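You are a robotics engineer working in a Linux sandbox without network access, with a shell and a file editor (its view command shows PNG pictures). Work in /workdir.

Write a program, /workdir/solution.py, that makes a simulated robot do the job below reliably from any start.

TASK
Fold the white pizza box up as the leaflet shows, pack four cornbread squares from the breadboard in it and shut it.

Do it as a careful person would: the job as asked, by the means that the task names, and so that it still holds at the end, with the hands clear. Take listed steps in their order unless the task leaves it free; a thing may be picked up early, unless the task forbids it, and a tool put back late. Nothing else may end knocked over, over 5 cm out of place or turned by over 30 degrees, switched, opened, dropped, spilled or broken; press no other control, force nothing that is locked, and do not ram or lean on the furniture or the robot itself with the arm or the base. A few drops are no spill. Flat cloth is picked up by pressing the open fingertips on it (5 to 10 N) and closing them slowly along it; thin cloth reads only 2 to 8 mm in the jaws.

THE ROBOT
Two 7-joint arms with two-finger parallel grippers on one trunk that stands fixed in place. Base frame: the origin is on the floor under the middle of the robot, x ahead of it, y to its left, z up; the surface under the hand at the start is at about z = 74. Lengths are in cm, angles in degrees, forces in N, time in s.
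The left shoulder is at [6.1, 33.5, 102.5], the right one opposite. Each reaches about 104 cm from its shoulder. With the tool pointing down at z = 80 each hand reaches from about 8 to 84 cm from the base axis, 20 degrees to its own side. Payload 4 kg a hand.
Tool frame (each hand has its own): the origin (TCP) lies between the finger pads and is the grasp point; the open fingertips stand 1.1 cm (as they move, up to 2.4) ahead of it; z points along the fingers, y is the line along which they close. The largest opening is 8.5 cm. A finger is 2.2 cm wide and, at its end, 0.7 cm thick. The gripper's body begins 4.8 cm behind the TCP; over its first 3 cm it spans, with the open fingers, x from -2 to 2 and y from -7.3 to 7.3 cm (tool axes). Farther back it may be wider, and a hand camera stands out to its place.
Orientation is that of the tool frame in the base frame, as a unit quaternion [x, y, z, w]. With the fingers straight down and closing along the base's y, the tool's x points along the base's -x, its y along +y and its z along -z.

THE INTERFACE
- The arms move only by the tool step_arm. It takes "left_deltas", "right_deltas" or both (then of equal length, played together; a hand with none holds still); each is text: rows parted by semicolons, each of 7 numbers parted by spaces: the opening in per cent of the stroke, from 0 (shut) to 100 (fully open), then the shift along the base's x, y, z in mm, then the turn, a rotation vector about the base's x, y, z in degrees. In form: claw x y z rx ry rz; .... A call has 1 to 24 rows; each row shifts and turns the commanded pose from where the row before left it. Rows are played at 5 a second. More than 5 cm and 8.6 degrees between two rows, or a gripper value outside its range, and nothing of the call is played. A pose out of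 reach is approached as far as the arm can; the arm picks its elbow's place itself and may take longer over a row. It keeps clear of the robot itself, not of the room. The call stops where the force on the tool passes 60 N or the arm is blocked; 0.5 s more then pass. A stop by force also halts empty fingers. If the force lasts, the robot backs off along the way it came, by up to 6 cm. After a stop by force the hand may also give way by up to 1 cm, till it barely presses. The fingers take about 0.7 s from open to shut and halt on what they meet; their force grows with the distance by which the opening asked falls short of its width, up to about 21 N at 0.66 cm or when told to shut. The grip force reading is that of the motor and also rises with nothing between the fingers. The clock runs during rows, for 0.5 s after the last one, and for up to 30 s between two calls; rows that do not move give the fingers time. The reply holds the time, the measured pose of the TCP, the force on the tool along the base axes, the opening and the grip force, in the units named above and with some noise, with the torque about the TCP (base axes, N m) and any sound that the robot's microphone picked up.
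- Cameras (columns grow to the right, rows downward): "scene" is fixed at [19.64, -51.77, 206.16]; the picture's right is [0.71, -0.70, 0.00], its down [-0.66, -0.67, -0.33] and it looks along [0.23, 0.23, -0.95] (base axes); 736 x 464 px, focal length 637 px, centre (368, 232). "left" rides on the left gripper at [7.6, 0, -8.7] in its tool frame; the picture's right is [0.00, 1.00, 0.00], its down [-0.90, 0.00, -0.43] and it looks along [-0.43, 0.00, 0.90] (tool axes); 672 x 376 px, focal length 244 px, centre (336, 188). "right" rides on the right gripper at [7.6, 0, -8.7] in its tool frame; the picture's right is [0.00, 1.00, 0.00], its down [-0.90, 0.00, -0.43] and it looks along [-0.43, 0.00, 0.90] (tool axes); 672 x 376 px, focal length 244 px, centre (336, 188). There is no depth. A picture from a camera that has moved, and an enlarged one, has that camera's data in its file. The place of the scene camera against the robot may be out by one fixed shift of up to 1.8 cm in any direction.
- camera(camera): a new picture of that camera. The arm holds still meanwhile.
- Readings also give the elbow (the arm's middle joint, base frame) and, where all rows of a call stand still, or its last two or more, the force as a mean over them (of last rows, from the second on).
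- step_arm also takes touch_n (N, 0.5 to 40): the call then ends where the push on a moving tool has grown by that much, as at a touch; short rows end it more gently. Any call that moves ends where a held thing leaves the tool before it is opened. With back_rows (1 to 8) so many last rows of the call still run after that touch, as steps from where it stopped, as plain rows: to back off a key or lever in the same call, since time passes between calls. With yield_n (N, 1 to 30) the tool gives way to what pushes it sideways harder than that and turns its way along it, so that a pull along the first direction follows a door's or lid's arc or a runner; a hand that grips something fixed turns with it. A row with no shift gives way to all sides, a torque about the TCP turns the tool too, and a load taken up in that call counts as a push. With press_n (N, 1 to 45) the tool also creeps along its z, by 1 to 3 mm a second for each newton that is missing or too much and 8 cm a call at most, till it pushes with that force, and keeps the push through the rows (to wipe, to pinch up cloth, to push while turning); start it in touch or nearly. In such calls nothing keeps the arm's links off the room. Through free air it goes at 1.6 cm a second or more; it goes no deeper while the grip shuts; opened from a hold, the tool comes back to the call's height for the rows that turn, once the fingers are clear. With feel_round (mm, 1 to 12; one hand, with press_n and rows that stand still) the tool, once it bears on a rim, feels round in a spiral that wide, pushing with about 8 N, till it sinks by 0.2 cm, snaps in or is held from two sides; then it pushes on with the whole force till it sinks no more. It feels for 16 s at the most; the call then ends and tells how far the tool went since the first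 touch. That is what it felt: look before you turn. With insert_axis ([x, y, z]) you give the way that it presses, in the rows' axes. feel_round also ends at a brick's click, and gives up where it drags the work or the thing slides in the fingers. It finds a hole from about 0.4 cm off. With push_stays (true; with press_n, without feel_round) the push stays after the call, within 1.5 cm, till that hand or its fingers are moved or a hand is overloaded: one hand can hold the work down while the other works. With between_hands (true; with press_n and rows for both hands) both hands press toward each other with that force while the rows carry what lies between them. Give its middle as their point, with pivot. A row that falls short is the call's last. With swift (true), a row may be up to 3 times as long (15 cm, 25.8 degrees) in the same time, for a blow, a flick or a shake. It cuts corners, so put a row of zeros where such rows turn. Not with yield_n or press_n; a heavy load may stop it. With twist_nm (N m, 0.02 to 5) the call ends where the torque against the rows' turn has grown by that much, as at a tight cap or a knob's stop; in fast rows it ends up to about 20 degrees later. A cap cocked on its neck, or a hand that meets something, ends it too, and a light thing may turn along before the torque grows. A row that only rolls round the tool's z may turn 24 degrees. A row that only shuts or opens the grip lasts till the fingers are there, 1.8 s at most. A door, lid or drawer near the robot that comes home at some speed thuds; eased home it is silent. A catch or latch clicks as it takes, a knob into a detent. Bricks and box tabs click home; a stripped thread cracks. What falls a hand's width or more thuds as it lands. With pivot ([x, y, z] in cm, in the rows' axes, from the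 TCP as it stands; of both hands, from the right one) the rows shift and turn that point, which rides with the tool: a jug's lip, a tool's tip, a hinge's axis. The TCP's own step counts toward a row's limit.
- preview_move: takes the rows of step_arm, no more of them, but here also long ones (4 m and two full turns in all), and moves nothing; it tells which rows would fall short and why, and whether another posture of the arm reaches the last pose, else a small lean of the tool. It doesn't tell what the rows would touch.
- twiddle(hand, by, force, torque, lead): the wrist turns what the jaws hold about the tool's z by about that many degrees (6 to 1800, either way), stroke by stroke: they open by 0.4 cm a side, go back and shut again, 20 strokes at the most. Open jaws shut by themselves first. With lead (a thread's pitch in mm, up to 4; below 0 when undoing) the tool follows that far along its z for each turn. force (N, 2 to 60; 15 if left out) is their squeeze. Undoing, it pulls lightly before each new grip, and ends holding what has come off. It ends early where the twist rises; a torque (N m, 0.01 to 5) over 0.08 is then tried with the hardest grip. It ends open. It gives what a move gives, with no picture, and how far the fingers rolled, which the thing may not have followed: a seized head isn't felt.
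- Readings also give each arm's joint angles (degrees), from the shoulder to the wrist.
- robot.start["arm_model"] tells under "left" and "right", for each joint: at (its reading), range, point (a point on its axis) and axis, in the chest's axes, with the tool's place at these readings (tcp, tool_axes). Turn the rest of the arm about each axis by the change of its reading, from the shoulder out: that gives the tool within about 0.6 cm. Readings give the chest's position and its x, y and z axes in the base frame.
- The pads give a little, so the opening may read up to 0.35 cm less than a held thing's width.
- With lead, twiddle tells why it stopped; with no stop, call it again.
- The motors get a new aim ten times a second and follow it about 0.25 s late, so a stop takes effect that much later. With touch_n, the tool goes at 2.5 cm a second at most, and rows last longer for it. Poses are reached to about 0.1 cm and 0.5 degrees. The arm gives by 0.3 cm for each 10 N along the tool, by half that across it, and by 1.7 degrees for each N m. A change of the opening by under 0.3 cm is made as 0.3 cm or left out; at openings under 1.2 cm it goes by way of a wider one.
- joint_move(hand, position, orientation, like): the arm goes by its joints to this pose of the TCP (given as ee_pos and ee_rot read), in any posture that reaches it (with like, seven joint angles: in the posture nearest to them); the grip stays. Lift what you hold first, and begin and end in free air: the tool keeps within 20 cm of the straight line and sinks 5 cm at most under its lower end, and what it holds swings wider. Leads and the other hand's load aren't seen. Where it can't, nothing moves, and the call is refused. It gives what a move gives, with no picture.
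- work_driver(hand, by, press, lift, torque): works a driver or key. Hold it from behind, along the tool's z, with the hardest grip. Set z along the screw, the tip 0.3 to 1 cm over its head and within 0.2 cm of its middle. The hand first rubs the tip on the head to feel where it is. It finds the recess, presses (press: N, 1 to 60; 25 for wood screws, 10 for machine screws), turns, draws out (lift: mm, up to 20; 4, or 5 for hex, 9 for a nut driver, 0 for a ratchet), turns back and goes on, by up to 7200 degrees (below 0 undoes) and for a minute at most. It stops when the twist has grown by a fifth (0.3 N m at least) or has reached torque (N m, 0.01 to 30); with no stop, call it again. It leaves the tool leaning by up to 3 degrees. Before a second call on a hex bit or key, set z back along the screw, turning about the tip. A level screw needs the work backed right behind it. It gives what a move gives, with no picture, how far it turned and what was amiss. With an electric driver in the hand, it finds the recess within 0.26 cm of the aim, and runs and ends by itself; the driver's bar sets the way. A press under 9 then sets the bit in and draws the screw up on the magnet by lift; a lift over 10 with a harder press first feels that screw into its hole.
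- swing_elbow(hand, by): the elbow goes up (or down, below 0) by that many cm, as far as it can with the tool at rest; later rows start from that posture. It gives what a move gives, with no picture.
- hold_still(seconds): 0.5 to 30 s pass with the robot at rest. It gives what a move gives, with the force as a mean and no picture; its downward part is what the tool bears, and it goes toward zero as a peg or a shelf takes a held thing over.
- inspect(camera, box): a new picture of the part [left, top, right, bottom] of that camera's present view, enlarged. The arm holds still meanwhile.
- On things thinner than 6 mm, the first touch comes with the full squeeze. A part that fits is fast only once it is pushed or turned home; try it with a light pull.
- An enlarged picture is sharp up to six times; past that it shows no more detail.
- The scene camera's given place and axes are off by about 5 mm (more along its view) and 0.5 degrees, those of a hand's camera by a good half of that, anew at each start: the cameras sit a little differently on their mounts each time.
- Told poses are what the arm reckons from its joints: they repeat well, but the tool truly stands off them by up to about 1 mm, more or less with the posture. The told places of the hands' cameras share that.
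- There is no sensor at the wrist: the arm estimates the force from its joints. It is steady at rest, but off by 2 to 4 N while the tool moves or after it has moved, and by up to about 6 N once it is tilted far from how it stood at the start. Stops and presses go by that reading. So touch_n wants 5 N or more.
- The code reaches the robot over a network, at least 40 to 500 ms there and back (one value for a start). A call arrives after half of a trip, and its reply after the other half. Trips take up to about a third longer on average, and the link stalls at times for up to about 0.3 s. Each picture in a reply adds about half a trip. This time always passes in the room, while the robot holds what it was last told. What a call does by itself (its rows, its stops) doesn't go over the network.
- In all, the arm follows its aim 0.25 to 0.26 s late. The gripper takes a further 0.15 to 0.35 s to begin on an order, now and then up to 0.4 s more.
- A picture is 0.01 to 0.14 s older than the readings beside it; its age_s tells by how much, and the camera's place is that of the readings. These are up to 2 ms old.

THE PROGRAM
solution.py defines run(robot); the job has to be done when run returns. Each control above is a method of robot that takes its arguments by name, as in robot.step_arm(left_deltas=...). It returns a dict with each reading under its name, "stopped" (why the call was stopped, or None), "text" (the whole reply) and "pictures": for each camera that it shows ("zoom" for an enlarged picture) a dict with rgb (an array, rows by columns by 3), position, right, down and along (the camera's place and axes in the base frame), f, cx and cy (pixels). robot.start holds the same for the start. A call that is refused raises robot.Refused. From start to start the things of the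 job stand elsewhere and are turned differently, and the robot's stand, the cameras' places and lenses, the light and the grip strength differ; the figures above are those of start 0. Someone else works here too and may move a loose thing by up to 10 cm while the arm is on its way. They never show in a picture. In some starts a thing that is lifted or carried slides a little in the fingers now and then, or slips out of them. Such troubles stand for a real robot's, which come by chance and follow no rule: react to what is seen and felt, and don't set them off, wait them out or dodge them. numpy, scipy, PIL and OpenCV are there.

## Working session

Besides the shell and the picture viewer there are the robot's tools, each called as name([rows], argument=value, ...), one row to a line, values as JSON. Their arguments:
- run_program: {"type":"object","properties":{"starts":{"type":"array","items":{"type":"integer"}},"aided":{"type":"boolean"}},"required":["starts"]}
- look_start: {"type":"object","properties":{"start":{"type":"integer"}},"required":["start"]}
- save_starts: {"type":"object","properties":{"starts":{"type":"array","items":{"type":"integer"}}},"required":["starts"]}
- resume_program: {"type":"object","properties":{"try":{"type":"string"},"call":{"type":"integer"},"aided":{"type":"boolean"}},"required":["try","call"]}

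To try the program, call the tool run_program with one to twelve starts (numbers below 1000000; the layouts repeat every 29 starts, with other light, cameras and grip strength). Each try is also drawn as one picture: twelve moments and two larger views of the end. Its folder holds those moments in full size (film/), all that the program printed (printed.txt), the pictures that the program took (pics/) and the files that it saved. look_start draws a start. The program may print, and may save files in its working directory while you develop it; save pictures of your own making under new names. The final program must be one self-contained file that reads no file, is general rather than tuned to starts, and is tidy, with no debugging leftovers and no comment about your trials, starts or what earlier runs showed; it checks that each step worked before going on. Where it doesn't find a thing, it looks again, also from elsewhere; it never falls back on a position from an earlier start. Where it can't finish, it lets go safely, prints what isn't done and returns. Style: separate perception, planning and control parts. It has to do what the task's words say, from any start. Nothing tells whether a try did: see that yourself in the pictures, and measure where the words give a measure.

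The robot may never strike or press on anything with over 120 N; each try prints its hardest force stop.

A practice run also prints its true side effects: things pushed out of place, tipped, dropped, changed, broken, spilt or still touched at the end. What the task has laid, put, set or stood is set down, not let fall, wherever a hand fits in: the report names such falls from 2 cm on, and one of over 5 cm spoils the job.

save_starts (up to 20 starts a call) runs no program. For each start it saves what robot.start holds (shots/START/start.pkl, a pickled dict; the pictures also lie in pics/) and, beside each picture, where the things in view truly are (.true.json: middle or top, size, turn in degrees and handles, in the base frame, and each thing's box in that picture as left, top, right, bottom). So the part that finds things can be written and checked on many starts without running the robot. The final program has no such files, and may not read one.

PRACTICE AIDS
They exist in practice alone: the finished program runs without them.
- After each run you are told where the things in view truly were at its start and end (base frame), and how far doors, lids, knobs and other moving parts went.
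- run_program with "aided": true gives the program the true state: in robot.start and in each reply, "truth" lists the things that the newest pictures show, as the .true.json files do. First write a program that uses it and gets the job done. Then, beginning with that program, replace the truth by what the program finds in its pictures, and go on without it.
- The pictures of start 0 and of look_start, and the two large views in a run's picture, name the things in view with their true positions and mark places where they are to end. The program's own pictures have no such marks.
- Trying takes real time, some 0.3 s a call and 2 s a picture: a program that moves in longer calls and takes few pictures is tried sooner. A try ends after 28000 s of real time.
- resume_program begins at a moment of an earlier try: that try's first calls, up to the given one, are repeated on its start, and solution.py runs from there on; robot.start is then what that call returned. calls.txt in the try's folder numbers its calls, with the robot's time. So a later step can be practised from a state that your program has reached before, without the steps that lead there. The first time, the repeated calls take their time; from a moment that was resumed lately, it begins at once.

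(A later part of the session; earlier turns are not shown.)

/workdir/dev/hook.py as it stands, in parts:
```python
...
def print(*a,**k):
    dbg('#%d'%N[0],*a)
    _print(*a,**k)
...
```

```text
truly, parts that move: white pizza box right side turns from 90 (shut) to 0 (open) degrees: -0 at the start, -0 to 145.1 on the way, 89.3 at the end; white pizza box right front ear turns from 90 (shut) to 0 (open) degrees: -0 at the start, -24.8 to 142 on the way, 89.6 at the end; white pizza box right back ear turns from 90 (shut) to 0 (open) degrees: -0 at the start, -24.8 to 142.8 on the way, 89.4 at the end; white pizza box front wall turns from 90 (shut) to 0 (open) degrees: -0 at the start, -0 to 90.6 on the way, 89.4 at the end; white pizza box wall top turns from 90 (shut) to 0 (open) degrees: -0 at the start, -0 to 91.2 on the way, 89.7 at the end; white pizza box back wall turns from 90 (shut) to 0 (open) degrees: -0.1 at the start, -1.7 to 90.5 on the way, 87.5 at the end; white pizza box inner wall turns from 90 (shut) to 0 (open) degrees: 0 at the start, 0 to 122.4 on the way, 89.5 at the end; white pizza box left side turns from 90 (shut) to 0 (open) degrees: -0 at the start, -0 to 142.3 on the way, 89.3 at the end

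start 119: the program ran to its end; ended at 1134 s after 492 calls; force stops 0; side effects: none; picture: runs/082_start119/film.png
truly, at the start (base frame, cm): white pizza box middle [61.1, -10.9, 74.2], turned 79.0 degrees; cornbread square middle [78.0, 23.6, 76.5], turned -100.0 degrees; white pizza box inside top [61.0, -10.8, 74.3], turned 79.0 degrees; cornbread square middle [76.2, 15.8, 76.5], turned -105.0 degrees; cornbread square middle [85.2, 13.8, 76.5], turned -99.0 degrees; cornbread square middle [87.0, 21.7, 76.5], turned -103.0 degrees; napkin middle [65.7, 37.2, 75.8], its own corners [[69.8, 39.4, 74.1], [75.3, 33.4, 74.1], [67.2, 28.4, 74.1], [54.6, 46.0, 74.1]], 29% lying open; white pizza box back wall middle [49.7, -8.6, 74.2], turned to -0.1 degrees (shut 90.0, open 0.0); white pizza box lid middle [38.9, -6.4, 74.1], turned to 0.1 degrees (shut 90.0, open 0.0); white pizza box left back ear middle [47.6, -19.5, 74.2], turned to -0.0 degrees (shut 90.0, open 0.0); white pizza box left lid wing middle [36.5, -16.2, 74.1], turned to 0.0 degrees (shut 90.0, open 0.0); white pizza box right back ear middle [52.0, 2.3, 74.2], turned to -0.0 degrees (shut 90.0, open 0.0); white pizza box right lid wing middle [40.5, 3.6, 74.1], turned to 0.0 degrees (shut 90.0, open 0.0); white pizza box lid flap middle [28.4, -4.2, 74.2], turned to 0.0 degrees (shut 90.0, open 0.0); white pizza box left side middle [58.9, -21.8, 74.2], turned to -0.0 degrees (shut 90.0, open 0.0); white pizza box right side middle [63.3, 0.0, 74.2], turned to -0.0 degrees (shut 90.0, open 0.0)
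truly, at the end (base frame, cm): white pizza box middle [46.5, -22.4, 74.1], turned 180.0 degrees; cornbread square middle [49.7, -25.8, 75.8], turned 180.0 degrees; white pizza box inside top [46.5, -22.6, 74.3], turned 180.0 degrees; cornbread square middle [42.9, -25.7, 75.8], turned 179.0 degrees; cornbread square middle [49.9, -19.4, 75.8], turned 180.0 degrees; cornbread square middle [43.1, -19.3, 75.8], turned 179.0 degrees; white pizza box right back ear middle [40.5, -31.3, 76.6], turned to 89.4 degrees (shut 90.0, open 0.0); white pizza box back wall middle [46.4, -31.7, 76.6], turned to 87.5 degrees (shut 90.0, open 0.0); white pizza box left back ear middle [52.3, -31.3, 76.6], turned to 89.4 degrees (shut 90.0, open 0.0); white pizza box lid middle [46.5, -23.2, 78.9], turned to 93.2 degrees (shut 90.0, open 0.0); white pizza box right lid wing middle [38.4, -22.8, 77.0], turned to 93.6 degrees (shut 90.0, open 0.0); white pizza box right side middle [37.8, -22.4, 76.6], turned to 89.3 degrees (shut 90.0, open 0.0); white pizza box left side middle [55.1, -22.5, 76.6], turned to 89.3 degrees (shut 90.0, open 0.0); napkin middle [65.7, 37.2, 75.8], its own corners [[69.8, 39.4, 74.1], [75.3, 33.4, 74.1], [67.2, 28.4, 74.1], [54.6, 46.0, 74.1]], 29% lying open; green t-shirt middle [67.2, -65.9, 77.0], its own corners (two of the hem, then the upper outer ends) [[68.3, -69.1, 74.9], [69.0, -66.5, 74.1], [75.8, -60.1, 74.1], [57.2, -68.6, 74.2]], the middle of its top edge [65.5, -61.5, 74.2], 21% lying open; white pizza box wall top middle [46.5, -13.6, 79.1], turned to 89.2 degrees (shut 90.0, open 0.0)
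truly, parts that move: white pizza box back wall turns from 90 (shut) to 0 (open) degrees: -0.1 at the start, -1.7 to 90.5 on the way, 87.5 at the end; white pizza box lid turns from 90 (shut) to 0 (open) degrees: 0.1 at the start, -0.3 to 93.2 on the way, 93.2 at the end; white pizza box left back ear turns from 90 (shut) to 0 (open) degrees: -0 at the start, -24 to 142.2 on the way, 89.4 at the end; white pizza box left lid wing turns from 90 (shut) to 0 (open) degrees: 0 at the start, 0 to 159.4 on the way, 93.6 at the end; white pizza box right back ear turns from 90 (shut) to 0 (open) degrees: -0 at the start, -27.8 to 142 on the way, 89.4 at the end; white pizza box right lid wing turns from 90 (shut) to 0 (open) degrees: 0 at the start, 0 to 159.5 on the way, 93.6 at the end; white pizza box lid flap turns from 90 (shut) to 0 (open) degrees: 0 at the start, 0 to 110.6 on the way, 86.5 at the end; white pizza box left side turns from 90 (shut) to 0 (open) degrees: -0 at the start, -0 to 144.8 on the way, 89.3 at the end

start 120: the program ran to its end; ended at 1086 s after 498 calls; force stops 0; side effects: none; picture: runs/082_start120/film.png
truly, at the start (base frame, cm): white pizza box middle [52.9, -38.7, 74.2], turned 95.0 degrees; cornbread square middle [69.1, 1.4, 76.5], turned 92.0 degrees; white pizza box inside top [52.8, -38.7, 74.3], turned 95.0 degrees; cornbread square middle [59.9, 0.6, 76.5], turned 98.0 degrees; cornbread square middle [69.8, -6.5, 76.5], turned 97.0 degrees; cornbread square middle [60.6, -7.3, 76.5], turned 94.0 degrees; white pizza box back wall middle [41.3, -39.6, 74.2], turned to -0.1 degrees (shut 90.0, open 0.0); white pizza box left back ear middle [42.3, -50.7, 74.2], turned to -0.0 degrees (shut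 90.0, open 0.0); white pizza box left side middle [53.8, -49.8, 74.2], turned to -0.0 degrees (shut 90.0, open 0.0); white pizza box right back ear middle [40.5, -28.6, 74.2], turned to -0.0 degrees (shut 90.0, open 0.0); white pizza box right side middle [52.0, -27.6, 74.2], turned to -0.0 degrees (shut 90.0, open 0.0); white pizza box lid middle [30.3, -40.5, 74.1], turned to 0.1 degrees (shut 90.0, open 0.0); white pizza box left lid wing middle [30.8, -50.6, 74.1], turned to 0.0 degrees (shut 90.0, open 0.0); white pizza box front wall middle [64.5, -37.8, 74.2], turned to -0.0 degrees (shut 90.0, open 0.0); white pizza box left front ear middle [65.5, -48.8, 74.2], turned to -0.0 degrees (shut 90.0, open 0.0); white pizza box right lid wing middle [29.1, -30.5, 74.1], turned to 0.0 degrees (shut 90.0, open 0.0)
truly, at the end (base frame, cm): white pizza box middle [45.4, -18.3, 74.1], turned -175.0 degrees; cornbread square middle [49.1, -21.5, 75.8], turned 5.0 degrees; white pizza box inside top [45.4, -18.5, 74.3], turned -175.0 degrees; cornbread square middle [42.3, -22.2, 75.8], turned 5.0 degrees; cornbread square middle [48.6, -15.0, 75.8], turned 5.0 degrees; cornbread square middle [41.6, -15.7, 75.8], turned 5.0 degrees; napkin middle [55.7, 22.2, 75.8], its own corners [[59.8, 24.4, 74.1], [65.3, 18.4, 74.1], [57.2, 13.4, 74.1], [44.6, 31.0, 74.1]], 29% lying open; white pizza box right back ear middle [40.3, -27.7, 76.6], turned to 89.4 degrees (shut 90.0, open 0.0); white pizza box back wall middle [46.2, -27.5, 76.6], turned to 87.5 degrees (shut 90.0, open 0.0); white pizza box left back ear middle [52.1, -26.6, 76.6], turned to 89.4 degrees (shut 90.0, open 0.0); white pizza box lid middle [45.4, -19.0, 78.9], turned to 93.3 degrees (shut 90.0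, open 0.0); white pizza box right lid wing middle [37.3, -19.5, 77.0], turned to 92.8 degrees (shut 90.0, open 0.0); white pizza box wall top middle [44.6, -9.5, 79.1], turned to 88.9 degrees (shut 90.0, open 0.0); white pizza box right side middle [36.7, -19.1, 76.6], turned to 89.4 degrees (shut 90.0, open 0.0); white pizza box front wall middle [44.5, -9.2, 76.6], turned to 89.4 degrees (shut 90.0, open 0.0); white pizza box inner wall middle [44.6, -9.9, 76.6], turned to 90.2 degrees (shut 90.0, open 0.0)
truly, parts that move: white pizza box back wall turns from 90 (shut) to 0 (open) degrees: -0.1 at the start, -1.3 to 90.5 on the way, 87.5 at the end; white pizza box left back ear turns from 90 (shut) to 0 (open) degrees: -0 at the start, -22.4 to 142.2 on the way, 89.4 at the end; white pizza box left side turns from 90 (shut) to 0 (open) degrees: -0 at the start, -0 to 144.2 on the way, 89.4 at the end; white pizza box right back ear turns from 90 (shut) to 0 (open) degrees: -0 at the start, -27.7 to 142.4 on the way, 89.4 at the end; white pizza box right side turns from 90 (shut) to 0 (open) degrees: -0 at the start, -0 to 146.1 on the way, 89.4 at the end; white pizza box lid turns from 90 (shut) to 0 (open) degrees: 0.1 at the start, -0.2 to 93.3 on the way, 93.3 at the end; white pizza box left lid wing turns from 90 (shut) to 0 (open) degrees: 0 at the start, 0 to 157.9 on the way, 92.7 at the end; white pizza box front wall turns from 90 (shut) to 0 (open) degrees: -0 at the start, -0.1 to 90.6 on the way, 89.4 at the end

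start 121: the program ran to its end; ended at 1269 s after 505 calls; force stops 0; side effects: none; picture: runs/082_start121/film.png
truly, at the start (base frame, cm): white pizza box middle [57.1, -29.4, 74.2], turned 57.0 degrees; cornbread square middle [67.5, 6.4, 76.5], turned -95.0 degrees; white pizza box inside top [56.9, -29.3, 74.3], turned 57.0 degrees; cornbread square middle [57.7, -0.8, 76.5], turned -97.0 degrees; cornbread square middle [58.3, 7.1, 76.5], turned -92.0 degrees; cornbread square middle [66.9, -1.5, 76.5], turned -91.0 degrees; white pizza box left side middle [51.0, -38.7, 74.2], turned to -0.0 degrees (shut 90.0, open 0.0); white pizza box left back ear middle [41.3, -32.3, 74.2], turned to -0.0 degrees (shut 90.0, open 0.0); white pizza box left front ear middle [60.8, -45.1, 74.2], turned to -0.0 degrees (shut 90.0, open 0.0); napkin middle [55.7, 27.2, 75.8], its own corners [[59.8, 29.4, 74.1], [65.3, 23.4, 74.1], [57.2, 18.4, 74.1], [44.6, 36.0, 74.1]], 29% lying open; white pizza box back wall middle [47.4, -23.0, 74.2], turned to -0.1 degrees (shut 90.0, open 0.0); breadboard middle [62.6, 2.8, 74.5], turned -94.0 degrees; white pizza box front wall middle [66.8, -35.8, 74.2], turned to -0.0 degrees (shut 90.0, open 0.0); white pizza box wall top middle [69.1, -37.3, 74.2], turned to -0.0 degrees (shut 90.0, open 0.0); white pizza box left lid wing middle [32.3, -25.2, 74.1], turned to 0.0 degrees (shut 90.0, open 0.0); white pizza box inner wall middle [71.4, -38.8, 74.2], turned to 0.0 degrees (shut 90.0, open 0.0)
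truly, at the end (base frame, cm): white pizza box middle [43.5, -13.2, 74.1], turned -166.0 degrees; cornbread square middle [47.7, -15.5, 75.8], turned -166.0 degrees; white pizza box inside top [43.6, -13.3, 74.3], turned -166.0 degrees; cornbread square middle [40.9, -17.0, 75.8], turned -166.0 degrees; cornbread square middle [46.0, -9.2, 75.8], turned -166.0 degrees; cornbread square middle [39.4, -10.9, 75.8], turned -166.0 degrees; napkin middle [55.7, 27.2, 75.8], its own corners [[59.8, 29.4, 74.1], [65.3, 23.4, 74.1], [57.2, 18.4, 74.1], [44.6, 36.0, 74.1]], 29% lying open; white pizza box wall top middle [41.3, -4.6, 79.1], turned to 89.2 degrees (shut 90.0, open 0.0); white pizza box front wall middle [41.3, -4.3, 76.6], turned to 89.4 degrees (shut 90.0, open 0.0); white pizza box right back ear middle [40.0, -23.2, 76.6], turned to 89.4 degrees (shut 90.0, open 0.0); white pizza box inner wall middle [41.4, -5.0, 76.6], turned to 90.0 degrees (shut 90.0, open 0.0); white pizza box lid flap middle [41.5, -5.4, 76.8], turned to 86.5 degrees (shut 90.0, open 0.0); white pizza box right front ear middle [35.8, -6.0, 76.6], turned to 89.6 degrees (shut 90.0, open 0.0); white pizza box back wall middle [45.8, -22.2, 76.6], turned to 87.5 degrees (shut 90.0, open 0.0); green t-shirt middle [57.2, -75.9, 77.0], its own corners (two of the hem, then the upper outer ends) [[58.3, -79.1, 74.9], [59.0, -76.5, 74.1], [65.8, -70.1, 74.1], [47.2, -78.6, 74.2]], the middle of its top edge [55.5, -71.5, 74.2], 21% lying open; white pizza box left back ear middle [51.4, -20.3, 76.6], turned to 89.4 degrees (shut 90.0, open 0.0)
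truly, parts that move: white pizza box left side turns from 90 (shut) to 0 (open) degrees: -0 at the start, -0 to 145.1 on the way, 89.3 at the end; white pizza box left back ear turns from 90 (shut) to 0 (open) degrees: -0 at the start, -24.8 to 141.7 on the way, 89.4 at the end; white pizza box left front ear turns from 90 (shut) to 0 (open) degrees: -0 at the start, -24.8 to 142.2 on the way, 89.6 at the end; white pizza box back wall turns from 90 (shut) to 0 (open) degrees: -0.1 at the start, -0.2 to 90.5 on the way, 87.5 at the end; white pizza box front wall turns from 90 (shut) to 0 (open) degrees: -0 at the start, -0.1 to 90.6 on the way, 89.4 at the end; white pizza box wall top turns from 90 (shut) to 0 (open) degrees: -0 at the start, -0 to 90.7 on the way, 89.2 at the end; white pizza box left lid wing turns from 90 (shut) to 0 (open) degrees: 0 at the start, 0 to 160.8 on the way, 94.6 at the end; white pizza box inner wall turns from 90 (shut) to 0 (open) degrees: 0 at the start, 0 to 123.8 on the way, 90 at the end

start 122: the program ran to its end; ended at 1216 s after 493 calls; force stops 0; side effects: none; picture: runs/082_start122/film.png
truly, at the start (base frame, cm): white pizza box middle [64.4, -20.0, 74.2], turned 73.0 degrees; cornbread square middle [64.2, 16.7, 76.5], turned -97.0 degrees; white pizza box inside top [64.2, -19.9, 74.3], turned 73.0 degrees; cornbread square middle [62.9, 8.8, 76.5], turned -102.0 degrees; cornbread square middle [72.0, 7.3, 76.5], turned -96.0 degrees; cornbread square middle [73.2, 15.2, 76.5], turned -100.0 degrees; napkin middle [60.7, 32.2, 75.8], its own corners [[64.8, 34.4, 74.1], [70.3, 28.4, 74.1], [62.2, 23.4, 74.1], [49.6, 41.0, 74.1]], 29% lying open; white pizza box lid middle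 [42.7, -13.2, 74.1], turned to 0.1 degrees (shut 90.0, open 0.0); white pizza box left lid wing middle [39.3, -22.7, 74.1], turned to 0.0 degrees (shut 90.0, open 0.0); white pizza box back wall middle [53.3, -16.5, 74.2], turned to -0.1 degrees (shut 90.0, open 0.0); white pizza box lid flap middle [32.5, -10.0, 74.2], turned to 0.0 degrees (shut 90.0, open 0.0); white pizza box left back ear middle [50.0, -27.1, 74.2], turned to -0.0 degrees (shut 90.0, open 0.0); white pizza box right lid wing middle [45.4, -3.4, 74.1], turned to 0.0 degrees (shut 90.0, open 0.0); breadboard middle [68.1, 12.0, 74.5], turned -99.0 degrees; white pizza box right back ear middle [56.6, -5.9, 74.2], turned to -0.0 degrees (shut 90.0, open 0.0); white pizza box left side middle [61.0, -30.6, 74.2], turned to -0.0 degrees (shut 90.0, open 0.0)
truly, at the end (base frame, cm): white pizza box middle [49.5, -9.1, 74.1], turned -166.0 degrees; cornbread square middle [53.5, -11.3, 75.8], turned -166.0 degrees; white pizza box inside top [49.5, -9.3, 74.3], turned -166.0 degrees; cornbread square middle [46.8, -13.0, 75.8], turned -166.0 degrees; cornbread square middle [51.9, -5.1, 75.8], turned -167.0 degrees; cornbread square middle [45.2, -6.9, 75.8], turned -166.0 degrees; white pizza box wall top middle [47.3, -0.5, 79.1], turned to 89.0 degrees (shut 90.0, open 0.0); white pizza box front wall middle [47.2, -0.2, 76.6], turned to 89.4 degrees (shut 90.0, open 0.0); white pizza box lid flap middle [47.5, -1.3, 76.9], turned to 86.6 degrees (shut 90.0, open 0.0); napkin middle [60.7, 32.2, 75.8], its own corners [[64.8, 34.4, 74.1], [70.3, 28.4, 74.1], [62.2, 23.4, 74.1], [49.6, 41.0, 74.1]], 29% lying open; green t-shirt middle [62.2, -70.9, 77.0], its own corners (two of the hem, then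 the upper outer ends) [[63.3, -74.1, 74.9], [64.0, -71.5, 74.1], [70.8, -65.1, 74.1], [52.2, -73.6, 74.2]], the middle of its top edge [60.5, -66.5, 74.2], 21% lying open; white pizza box right back ear middle [46.0, -19.2, 76.6], turned to 89.4 degrees (shut 90.0, open 0.0); white pizza box lid middle [49.7, -9.8, 79.0], turned to 93.1 degrees (shut 90.0, open 0.0); breadboard middle [68.1, 12.0, 74.5], turned -99.0 degrees; white pizza box right lid wing middle [41.8, -11.5, 77.1], turned to 93.6 degrees (shut 90.0, open 0.0); white pizza box right side middle [41.1, -11.3, 76.6], turned to 89.4 degrees (shut 90.0, open 0.0)
truly, parts that move: white pizza box lid turns from 90 (shut) to 0 (open) degrees: 0.1 at the start, -0.3 to 93.1 on the way, 93.1 at the end; white pizza box left lid wing turns from 90 (shut) to 0 (open) degrees: 0 at the start, 0 to 158.8 on the way, 93.6 at the end; white pizza box back wall turns from 90 (shut) to 0 (open) degrees: -0.1 at the start, -1.1 to 90.5 on the way, 87.5 at the end; white pizza box lid flap turns from 90 (shut) to 0 (open) degrees: 0 at the start, 0 to 105.6 on the way, 86.6 at the end; white pizza box left back ear turns from 90 (shut) to 0 (open) degrees: -0 at the start, -22.4 to 142 on the way, 89.5 at the end; white pizza box right lid wing turns from 90 (shut) to 0 (open) degrees: 0 at the start, 0 to 159 on the way, 93.6 at the end; white pizza box right back ear turns from 90 (shut) to 0 (open) degrees: -0 at the start, -22 to 142.7 on the way, 89.4 at the end; white pizza box left side turns from 90 (shut) to 0 (open) degrees: -0 at the start, -0 to 144.2 on the way, 89.3 at the end

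start 123: the program ran to its end; ended at 1077 s after 477 calls; force stops 0; side effects: none; picture: runs/082_start123/film.png
truly, at the start (base frame, cm): white pizza box middle [63.8, -25.8, 74.2], turned 51.0 degrees; cornbread square middle [73.2, 12.7, 76.5], turned -98.0 degrees; white pizza box inside top [63.6, -25.7, 74.3], turned 51.0 degrees; cornbread square middle [72.2, 4.8, 76.5], turned -94.0 degrees; cornbread square middle [64.0, 13.8, 76.5], turned -95.0 degrees; cornbread square middle [63.1, 5.9, 76.5], turned -100.0 degrees; white pizza box left side middle [56.8, -34.5, 74.2], turned to -0.0 degrees (shut 90.0, open 0.0); white pizza box left back ear middle [47.8, -27.2, 74.2], turned to -0.0 degrees (shut 90.0, open 0.0); white pizza box back wall middle [54.7, -18.5, 74.2], turned to -0.1 degrees (shut 90.0, open 0.0); white pizza box left front ear middle [66.0, -41.8, 74.2], turned to -0.0 degrees (shut 90.0, open 0.0); white pizza box front wall middle [72.8, -33.1, 74.2], turned to -0.0 degrees (shut 90.0, open 0.0); white pizza box left lid wing middle [39.5, -19.3, 74.1], turned to 0.0 degrees (shut 90.0, open 0.0); napkin middle [65.7, 32.2, 75.8], its own corners [[69.8, 34.4, 74.1], [75.3, 28.4, 74.1], [67.2, 23.4, 74.1], [54.6, 41.0, 74.1]], 29% lying open; white pizza box wall top middle [75.0, -34.9, 74.2], turned to -0.0 degrees (shut 90.0, open 0.0); white pizza box lid middle [46.1, -11.6, 74.1], turned to 0.1 degrees (shut 90.0, open 0.0); white pizza box right side middle [70.7, -17.2, 74.2], turned to -0.0 degrees (shut 90.0, open 0.0)
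truly, at the end (base frame, cm): white pizza box middle [48.4, -20.0, 74.1], turned 179.0 degrees; cornbread square middle [51.7, -23.5, 75.8], turned 179.0 degrees; white pizza box inside top [48.4, -20.2, 74.3], turned 179.0 degrees; cornbread square middle [45.0, -23.2, 75.8], turned 178.0 degrees; cornbread square middle [51.9, -17.0, 75.8], turned 178.0 degrees; cornbread square middle [45.2, -16.9, 75.8], turned 178.0 degrees; white pizza box right back ear middle [42.3, -28.8, 76.6], turned to 89.4 degrees (shut 90.0, open 0.0); white pizza box back wall middle [48.3, -29.3, 76.6], turned to 87.5 degrees (shut 90.0, open 0.0); white pizza box left back ear middle [54.2, -29.0, 76.6], turned to 89.4 degrees (shut 90.0, open 0.0); white pizza box lid middle [48.4, -20.7, 78.9], turned to 93.4 degrees (shut 90.0, open 0.0); white pizza box right lid wing middle [40.3, -20.3, 77.0], turned to 92.7 degrees (shut 90.0, open 0.0); white pizza box right side middle [39.7, -19.9, 76.6], turned to 89.4 degrees (shut 90.0, open 0.0); napkin middle [65.7, 32.2, 75.8], its own corners [[69.8, 34.4, 74.1], [75.3, 28.4, 74.1], [67.2, 23.4, 74.1], [54.6, 41.0, 74.1]], 29% lying open; white pizza box wall top middle [48.6, -11.2, 79.1], turned to 89.3 degrees (shut 90.0, open 0.0); breadboard middle [68.1, 9.3, 74.5], turned -97.0 degrees; white pizza box front wall middle [48.6, -10.8, 76.6], turned to 89.4 degrees (shut 90.0, open 0.0)
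truly, parts that move: white pizza box left side turns from 90 (shut) to 0 (open) degrees: -0 at the start, -0 to 144.6 on the way, 89.4 at the end; white pizza box left back ear turns from 90 (shut) to 0 (open) degrees: -0 at the start, -23.5 to 142.3 on the way, 89.4 at the end; white pizza box back wall turns from 90 (shut) to 0 (open) degrees: -0.1 at the start, -1.8 to 90.5 on the way, 87.5 at the end; white pizza box left front ear turns from 90 (shut) to 0 (open) degrees: -0 at the start, -23.6 to 142 on the way, 89.6 at the end; white pizza box front wall turns from 90 (shut) to 0 (open) degrees: -0 at the start, -0 to 90.6 on the way, 89.4 at the end; white pizza box left lid wing turns from 90 (shut) to 0 (open) degrees: 0 at the start, 0 to 158 on the way, 92.6 at the end; white pizza box wall top turns from 90 (shut) to 0 (open) degrees: -0 at the start, -0 to 90.8 on the way, 89.3 at the end; white pizza box lid turns from 90 (shut) to 0 (open) degrees: 0.1 at the start, -0.2 to 93.4 on the way, 93.4 at the end

start 124: the program ran to its end; ended at 1233 s after 487 calls; force stops 0; side effects: none; picture: runs/082_start124/film.png
truly, at the start (base frame, cm): white pizza box middle [59.3, -11.8, 74.2], turned 160.0 degrees; cornbread square middle [69.2, 17.3, 76.5], turned -81.0 degrees; white pizza box inside top [59.3, -12.0, 74.3], turned 160.0 degrees; cornbread square middle [68.4, 25.2, 76.5], turned -85.0 degrees; cornbread square middle [60.1, 16.3, 76.5], turned -87.0 degrees; cornbread square middle [59.3, 24.3, 76.5], turned -82.0 degrees; napkin middle [55.7, 42.2, 75.8], its own corners [[59.8, 44.4, 74.1], [65.3, 38.4, 74.1], [57.2, 33.4, 74.1], [44.6, 51.0, 74.1]], 29% lying open; breadboard middle [64.2, 20.8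, 74.5], turned -84.0 degrees; white pizza box right back ear middle [45.0, -18.9, 74.2], turned to -0.0 degrees (shut 90.0, open 0.0); white pizza box right side middle [48.9, -8.0, 74.2], turned to -0.0 degrees (shut 90.0, open 0.0); white pizza box back wall middle [55.4, -22.7, 74.2], turned to -0.1 degrees (shut 90.0, open 0.0); white pizza box right lid wing middle [42.0, -30.0, 74.1], turned to 0.0 degrees (shut 90.0, open 0.0); white pizza box right front ear middle [52.9, 3.0, 74.2], turned to -0.0 degrees (shut 90.0, open 0.0); white pizza box lid middle [51.6, -33.2, 74.1], turned to 0.1 degrees (shut 90.0, open 0.0); white pizza box front wall middle [63.3, -0.9, 74.2], turned to -0.0 degrees (shut 90.0, open 0.0); white pizza box left back ear middle [65.8, -26.5, 74.2], turned to -0.0 degrees (shut 90.0, open 0.0)
truly, at the end (base frame, cm): white pizza box middle [39.5, -4.2, 74.1], turned -150.0 degrees; cornbread square middle [44.0, -5.2, 75.8], turned -151.0 degrees; white pizza box inside top [39.6, -4.3, 74.3], turned -150.0 degrees; cornbread square middle [38.1, -8.8, 75.8], turned -150.0 degrees; cornbread square middle [40.7, 0.2, 75.8], turned -150.0 degrees; cornbread square middle [34.9, -3.0, 75.8], turned -150.0 degrees; white pizza box wall top middle [35.1, 3.5, 79.1], turned to 90.0 degrees (shut 90.0, open 0.0); white pizza box front wall middle [34.9, 3.8, 76.6], turned to 89.4 degrees (shut 90.0, open 0.0); white pizza box lid flap middle [35.5, 2.8, 76.8], turned to 86.4 degrees (shut 90.0, open 0.0); green t-shirt middle [57.2, -60.9, 77.0], its own corners (two of the hem, then the upper outer ends) [[58.3, -64.1, 74.9], [59.0, -61.5, 74.1], [65.8, -55.1, 74.1], [47.2, -63.6, 74.2]], the middle of its top edge [55.5, -56.5,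 74.2], 21% lying open; white pizza box left side middle [47.0, 0.1, 76.6], turned to 89.3 degrees (shut 90.0, open 0.0); white pizza box left lid wing middle [46.7, -0.5, 77.0], turned to 94.0 degrees (shut 90.0, open 0.0); white pizza box lid middle [39.8, -4.8, 78.9], turned to 93.2 degrees (shut 90.0, open 0.0); napkin middle [55.7, 42.2, 75.8], its own corners [[59.8, 44.4, 74.1], [65.3, 38.4, 74.1], [57.2, 33.4, 74.1], [44.6, 51.0, 74.1]], 29% lying open; breadboard middle [64.2, 20.8, 74.5], turned -84.0 degrees; white pizza box right lid wing middle [32.7, -8.5, 77.0], turned to 94.5 degrees (shut 90.0, open 0.0)
truly, parts that move: white pizza box right back ear turns from 90 (shut) to 0 (open) degrees: -0 at the start, -23 to 143 on the way, 89.4 at the end; white pizza box right side turns from 90 (shut) to 0 (open) degrees: -0 at the start, -0 to 144.4 on the way, 89.5 at the end; white pizza box back wall turns from 90 (shut) to 0 (open) degrees: -0.1 at the start, -1.4 to 90.5 on the way, 87.5 at the end; white pizza box right lid wing turns from 90 (shut) to 0 (open) degrees: 0 at the start, 0 to 160.8 on the way, 94.5 at the end; white pizza box right front ear turns from 90 (shut) to 0 (open) degrees: -0 at the start, -23.1 to 141.9 on the way, 89.6 at the end; white pizza box lid turns from 90 (shut) to 0 (open) degrees: 0.1 at the start, -0.2 to 93.2 on the way, 93.2 at the end; white pizza box front wall turns from 90 (shut) to 0 (open) degrees: -0 at the start, -0 to 90.5 on the way, 89.4 at the end; white pizza box left back ear turns from 90 (shut) to 0 (open) degrees: -0 at the start, -15.8 to 142.2 on the way, 89.4 at the end

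start 125: the program ran to its end; ended at 1203 s after 536 calls; force stops 0; side effects: none; picture: runs/082_start125/film.png
truly, at the start (base frame, cm): white pizza box middle [63.5, -16.7, 74.2], turned 140.0 degrees; cornbread square middle [63.8, 18.1, 76.5], turned 88.0 degrees; white pizza box inside top [63.4, -16.8, 74.3], turned 140.0 degrees; cornbread square middle [73.0, 17.3, 76.5], turned 82.0 degrees; cornbread square middle [63.1, 10.1, 76.5], turned 84.0 degrees; cornbread square middle [72.3, 9.3, 76.5], turned 87.0 degrees; white pizza box right back ear middle [47.5, -18.4, 74.2], turned to -0.0 degrees (shut 90.0, open 0.0); white pizza box back wall middle [55.9, -25.6, 74.2], turned to -0.1 degrees (shut 90.0, open 0.0); white pizza box right lid wing middle [40.8, -27.8, 74.1], turned to 0.0 degrees (shut 90.0, open 0.0); white pizza box lid middle [48.8, -34.0, 74.1], turned to 0.1 degrees (shut 90.0, open 0.0); white pizza box right side middle [55.0, -9.5, 74.2], turned to -0.0 degrees (shut 90.0, open 0.0); white pizza box left back ear middle [64.5, -32.7, 74.2], turned to -0.0 degrees (shut 90.0, open 0.0); white pizza box left lid wing middle [56.3, -40.8, 74.1], turned to 0.0 degrees (shut 90.0, open 0.0); napkin middle [60.7, 32.2, 75.8], its own corners [[64.8, 34.4, 74.1], [70.3, 28.4, 74.1], [62.2, 23.4, 74.1], [49.6, 41.0, 74.1]], 29% lying open; white pizza box lid flap middle [41.9, -42.2, 74.2], turned to 0.0 degrees (shut 90.0, open 0.0); white pizza box left side middle [71.9, -23.9, 74.2], turned to -0.0 degrees (shut 90.0, open 0.0)
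truly, at the end (base frame, cm): white pizza box middle [50.4, -9.5, 74.1], turned -165.0 degrees; cornbread square middle [54.6, -11.9, 75.8], turned 15.0 degrees; white pizza box inside top [50.4, -9.7, 74.3], turned -165.0 degrees; cornbread square middle [47.9, -13.7, 75.8], turned 15.0 degrees; cornbread square middle [52.8, -5.9, 75.8], turned 15.0 degrees; cornbread square middle [46.3, -7.5, 75.8], turned 15.0 degrees; white pizza box wall top middle [48.2, -0.9, 79.1], turned to 89.2 degrees (shut 90.0, open 0.0); white pizza box front wall middle [48.1, -0.6, 76.6], turned to 89.4 degrees (shut 90.0, open 0.0); white pizza box inner wall middle [48.3, -1.3, 76.6], turned to 90.0 degrees (shut 90.0, open 0.0); white pizza box lid flap middle [48.4, -1.7, 76.8], turned to 86.5 degrees (shut 90.0, open 0.0); napkin middle [60.7, 32.2, 75.8], its own corners [[64.8, 34.4, 74.1], [70.3, 28.4, 74.1], [62.2, 23.4, 74.1], [49.6, 41.0, 74.1]], 29% lying open; green t-shirt middle [62.2, -70.9, 77.0], its own corners (two of the hem, then the upper outer ends) [[63.3, -74.1, 74.9], [64.0, -71.5, 74.1], [70.8, -65.1, 74.1], [52.2, -73.6, 74.2]], the middle of its top edge [60.5, -66.5, 74.2], 21% lying open; white pizza box right back ear middle [46.9, -19.6, 76.6], turned to 89.4 degrees (shut 90.0, open 0.0); breadboard middle [68.0, 13.7, 74.5], turned 85.0 degrees; white pizza box lid middle [50.6, -10.2, 79.0], turned to 93.1 degrees (shut 90.0, open 0.0); white pizza box right side middle [42.0, -11.7, 76.6], turned to 89.3 degrees (shut 90.0, open 0.0)
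truly, parts that move: white pizza box right back ear turns from 90 (shut) to 0 (open) degrees: -0 at the start, -27.9 to 142 on the way, 89.4 at the end; white pizza box back wall turns from 90 (shut) to 0 (open) degrees: -0.1 at the start, -1.5 to 90.5 on the way, 87.5 at the end; white pizza box right lid wing turns from 90 (shut) to 0 (open) degrees: 0 at the start, 0 to 160.1 on the way, 94 at the end; white pizza box lid turns from 90 (shut) to 0 (open) degrees: 0.1 at the start, -0.2 to 93.1 on the way, 93.1 at the end; white pizza box right side turns from 90 (shut) to 0 (open) degrees: -0 at the start, -0 to 146.4 on the way, 89.3 at the end; white pizza box left back ear turns from 90 (shut) to 0 (open) degrees: -0 at the start, -14.6 to 141.7 on the way, 89.4 at the end; white pizza box left lid wing turns from 90 (shut) to 0 (open) degrees: 0 at the start, 0 to 159.6 on the way, 93.6 at the end; white pizza box lid flap turns from 90 (shut) to 0 (open) degrees: 0 at the start, 0 to 105.2 on the way, 86.5 at the end
Another try to see that the front wall is rolled over and locked, because the inner wall does not lie against the ears.
Another try to see that four squares are packed, because the square is no longer where it was.

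start 126: the program ran to its end; ended at 1151 s after 525 calls; force stops 0; side effects: none; picture: runs/082_start126/film.png
truly, at the start (base frame, cm): white pizza box middle [55.1, -26.9, 74.2], turned 165.0 degrees; cornbread square middle [68.4, 12.2, 76.5], turned -57.0 degrees; white pizza box inside top [55.1, -27.1, 74.3], turned 165.0 degrees; cornbread square middle [65.1, 0.4, 76.5], turned -59.0 degrees; cornbread square middle [72.8, 5.5, 76.5], turned -53.0 degrees; cornbread square middle [60.7, 7.1, 76.5], turned -54.0 degrees; white pizza box right side middle [44.4, -24.1, 74.2], turned to -0.0 degrees (shut 90.0, open 0.0); white pizza box right back ear middle [41.4, -35.3, 74.2], turned to -0.0 degrees (shut 90.0, open 0.0); white pizza box right front ear middle [47.4, -12.7, 74.2], turned to -0.0 degrees (shut 90.0, open 0.0); white pizza box back wall middle [52.2, -38.2, 74.2], turned to -0.1 degrees (shut 90.0, open 0.0); white pizza box front wall middle [58.1, -15.7, 74.2], turned to -0.0 degrees (shut 90.0, open 0.0); white pizza box wall top middle [58.8, -13.0, 74.2], turned to -0.0 degrees (shut 90.0, open 0.0); breadboard middle [66.8, 6.3, 74.5], turned -56.0 degrees; white pizza box left side middle [65.9, -29.8, 74.2], turned to -0.0 degrees (shut 90.0, open 0.0); white pizza box inner wall middle [59.5, -10.3, 74.2], turned to 0.0 degrees (shut 90.0, open 0.0); napkin middle [60.7, 27.2, 75.8], its own corners [[64.8, 29.4, 74.1], [70.3, 23.4, 74.1], [62.2, 18.4, 74.1], [49.6, 36.0, 74.1]], 29% lying open
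truly, at the end (base frame, cm): white pizza box middle [47.3, -15.3, 74.1], turned -175.0 degrees; cornbread square middle [51.0, -18.2, 75.8], turned -175.0 degrees; white pizza box inside top [47.3, -15.5, 74.3], turned -175.0 degrees; cornbread square middle [44.3, -18.8, 75.8], turned -175.0 degrees; cornbread square middle [50.6, -11.8, 75.8], turned -175.0 degrees; cornbread square middle [43.8, -12.2, 75.8], turned -175.0 degrees; napkin middle [60.7, 27.2, 75.8], its own corners [[64.8, 29.4, 74.1], [70.3, 23.4, 74.1], [62.2, 18.4, 74.1], [49.6, 36.0, 74.1]], 29% lying open; white pizza box right back ear middle [42.2, -24.6, 76.6], turned to 89.4 degrees (shut 90.0, open 0.0); white pizza box back wall middle [48.1, -24.5, 76.6], turned to 87.5 degrees (shut 90.0, open 0.0); white pizza box wall top middle [46.6, -6.5, 79.1], turned to 89.7 degrees (shut 90.0, open 0.0); white pizza box front wall middle [46.6, -6.2, 76.6], turned to 89.4 degrees (shut 90.0, open 0.0); white pizza box inner wall middle [46.6, -6.9, 76.6], turned to 89.5 degrees (shut 90.0, open 0.0); white pizza box left back ear middle [54.0, -23.6, 76.6], turned to 89.4 degrees (shut 90.0, open 0.0); white pizza box right lid wing middle [39.3, -16.4, 77.1], turned to 93.9 degrees (shut 90.0, open 0.0); white pizza box lid middle [47.4, -16.0, 79.0], turned to 93.0 degrees (shut 90.0, open 0.0); white pizza box right side middle [38.7, -16.0, 76.6], turned to 89.3 degrees (shut 90.0, open 0.0)
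truly, parts that move: white pizza box right side turns from 90 (shut) to 0 (open) degrees: -0 at the start, -0 to 145.5 on the way, 89.3 at the end; white pizza box right back ear turns from 90 (shut) to 0 (open) degrees: -0 at the start, -26 to 142.4 on the way, 89.4 at the end; white pizza box right front ear turns from 90 (shut) to 0 (open) degrees: -0 at the start, -26 to 141.2 on the way, 89.6 at the end; white pizza box back wall turns from 90 (shut) to 0 (open) degrees: -0.1 at the start, -1 to 90.5 on the way, 87.5 at the end; white pizza box front wall turns from 90 (shut) to 0 (open) degrees: -0 at the start, -0 to 90.5 on the way, 89.4 at the end; white pizza box wall top turns from 90 (shut) to 0 (open) degrees: -0 at the start, -0 to 91.2 on the way, 89.7 at the end; white pizza box left side turns from 90 (shut) to 0 (open) degrees: -0 at the start, -0 to 142.5 on the way, 89.3 at the end; white pizza box inner wall turns from 90 (shut) to 0 (open) degrees: 0 at the start, 0 to 122.9 on the way, 89.5 at the end
Another try to see that four squares are packed, because the square slipped out.

start 127: the program ran to its end; ended at 1095 s after 501 calls; force stops 0; side effects: none; picture: runs/082_start127/film.png
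truly, at the start (base frame, cm): white pizza box middle [67.9, -14.2, 74.1], turned 155.0 degrees; cornbread square middle [55.5, 6.5, 76.5], turned -73.0 degrees; white pizza box inside top [67.9, -14.4, 74.3], turned 155.0 degrees; cornbread square middle [64.2, 9.6, 76.5], turned -67.0 degrees; cornbread square middle [52.8, 14.0, 76.5], turned -68.0 degrees; cornbread square middle [61.5, 17.2, 76.5], turned -71.0 degrees; white pizza box right back ear middle [52.9, -19.9, 74.1], turned to 0.0 degrees (shut 90.0, open 0.0); napkin middle [60.7, 32.2, 75.8], its own corners [[64.8, 34.4, 74.1], [70.3, 28.4, 74.1], [62.2, 23.4, 74.1], [49.6, 41.0, 74.1]], 29% lying open; white pizza box right lid wing middle [48.9, -30.7, 74.1], turned to 0.0 degrees (shut 90.0, open 0.0); breadboard middle [58.5, 11.8, 74.5], turned -70.0 degrees; white pizza box right side middle [57.9, -9.4, 74.1], turned to 0.0 degrees (shut 90.0, open 0.0); white pizza box back wall middle [62.9, -24.7, 74.1], turned to -0.0 degrees (shut 90.0, open 0.0); white pizza box lid middle [58.2, -34.7, 74.1], turned to 0.0 degrees (shut 90.0, open 0.0); white pizza box right front ear middle [63.0, 1.2, 74.1], turned to -0.0 degrees (shut 90.0, open 0.0); white pizza box lid flap middle [53.6, -44.3, 74.1], turned to 0.0 degrees (shut 90.0, open 0.0)
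truly, at the end (base frame, cm): white pizza box middle [43.2, -10.0, 74.1], turned -160.0 degrees; cornbread square middle [47.4, -12.0, 75.8], turned -160.0 degrees; white pizza box inside top [43.3, -10.2, 74.3], turned -160.0 degrees; cornbread square middle [41.1, -14.3, 75.8], turned -160.0 degrees; cornbread square middle [45.3, -6.0, 75.8], turned -160.0 degrees; cornbread square middle [38.8, -8.4, 75.8], turned -160.0 degrees; white pizza box wall top middle [40.2, -1.7, 79.1], turned to 89.3 degrees (shut 90.0, open 0.0); white pizza box front wall middle [40.1, -1.4, 76.6], turned to 89.4 degrees (shut 90.0, open 0.0); white pizza box inner wall middle [40.3, -2.0, 76.6], turned to 89.9 degrees (shut 90.0, open 0.0); breadboard middle [58.5, 11.8, 74.5], turned -70.0 degrees; white pizza box right front ear middle [34.8, -3.6, 76.6], turned to 89.6 degrees (shut 90.0, open 0.0); napkin middle [60.7, 32.2, 75.8], its own corners [[64.8, 34.4, 74.1], [70.3, 28.4, 74.1], [62.2, 23.4, 74.1], [49.6, 41.0, 74.1]], 29% lying open; white pizza box right back ear middle [40.6, -20.3, 76.6], turned to 89.4 degrees (shut 90.0, open 0.0); white pizza box lid middle [43.5, -10.7, 78.9], turned to 93.2 degrees (shut 90.0, open 0.0); green t-shirt middle [62.2, -70.9, 77.0], its own corners (two of the hem, then the upper outer ends) [[63.3, -74.1, 74.9], [64.0, -71.5, 74.1], [70.8, -65.1, 74.1], [52.2, -73.6, 74.2]], the middle of its top edge [60.5, -66.5, 74.2], 21% lying open; white pizza box left side middle [51.4, -7.1, 76.6], turned to 89.3 degrees (shut 90.0, open 0.0)
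truly, parts that move: white pizza box right back ear turns from 90 (shut) to 0 (open) degrees: 0 at the start, -21 to 142.1 on the way, 89.4 at the end; white pizza box right lid wing turns from 90 (shut) to 0 (open) degrees: 0 at the start, 0 to 159.2 on the way, 93.4 at the end; white pizza box right side turns from 90 (shut) to 0 (open) degrees: 0 at the start, 0 to 143.7 on the way, 89.3 at the end; white pizza box back wall turns from 90 (shut) to 0 (open) degrees: -0 at the start, -0.5 to 90.5 on the way, 87.5 at the end; white pizza box lid turns from 90 (shut) to 0 (open) degrees: 0 at the start, -0.2 to 93.2 on the way, 93.2 at the end; white pizza box right front ear turns from 90 (shut) to 0 (open) degrees: -0 at the start, -21 to 141.7 on the way, 89.6 at the end; white pizza box lid flap turns from 90 (shut) to 0 (open) degrees: 0 at the start, 0 to 111.1 on the way, 86.5 at the end; white pizza box left back ear turns from 90 (shut) to 0 (open) degrees: 0 at the start, -18.7 to 142 on the way, 89.4 at the end
```

```bash
cd /workdir && cmp solution.py work/final_082.py && echo same && wc -l solution.py && ls runs | tail -30 && ls runs/082_start116 runs/082_start116/film
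```

```text
same
1859 solution.py
075_start87
076_start87
077_start87
078_start82
079_start82
080_start82
081_start104
081_start105
081_start106
081_start107
081_start108
081_start109
081_start110
081_start111
081_start112
081_start113
081_start114
081_start115
082_start116
082_start117
082_start118
082_start119
082_start120
082_start121
082_start122
082_start123
082_start124
082_start125
082_start126
082_start127
runs/082_start116:
calls.txt
film
film.png
pics
printed.txt
solution.py

runs/082_start116/film:
00_0s.png
01_62s.png
02_123s.png
03_231s.png
04_320s.png
05_475s.png
06_588s.png
07_710s.png
08_830s.png
09_1010s.png
10_1110s.png
11_1182s.png
```

```bash
cd /workdir && python3 -c "
from PIL import Image, ImageDraw
import glob
ims=[]
for s in range(116,128):
    f=sorted(glob.glob(f'runs/082_start{s}/film/*.png'))[-1]
    im=Image.open(f).convert('RGB'); print(s,f,im.size)
    im=im.resize((480,int(480*im.size[1]/im.size[0])))
    ImageDraw.Draw(im).text((5,5),str(s),fill=(255,0,0))
    ims.append(im)
w,h=ims[0].size
M=Image.new('RGB',(w*4,h*3))
for i,im in enumerate(ims): M.paste(im,((i%4)*w,(i//4)*h))
M.save('work/ends082.png')
"; cmp runs/082_start116/solution.py solution.py && echo same
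```

```text
116 runs/082_start116/film/11_1182s.png (640, 400)
117 runs/082_start117/film/11_1152s.png (640, 400)
118 runs/082_start118/film/11_1098s.png (640, 400)
119 runs/082_start119/film/11_1134s.png (640, 400)
120 runs/082_start120/film/11_1086s.png (640, 400)
121 runs/082_start121/film/11_1269s.png (640, 400)
122 runs/082_start122/film/11_1216s.png (640, 400)
123 runs/082_start123/film/11_1077s.png (640, 400)
124 runs/082_start124/film/11_1233s.png (640, 400)
125 runs/082_start125/film/11_1203s.png (640, 400)
126 runs/082_start126/film/11_1151s.png (640, 400)
127 runs/082_start127/film/11_1095s.png (640, 400)
same
```

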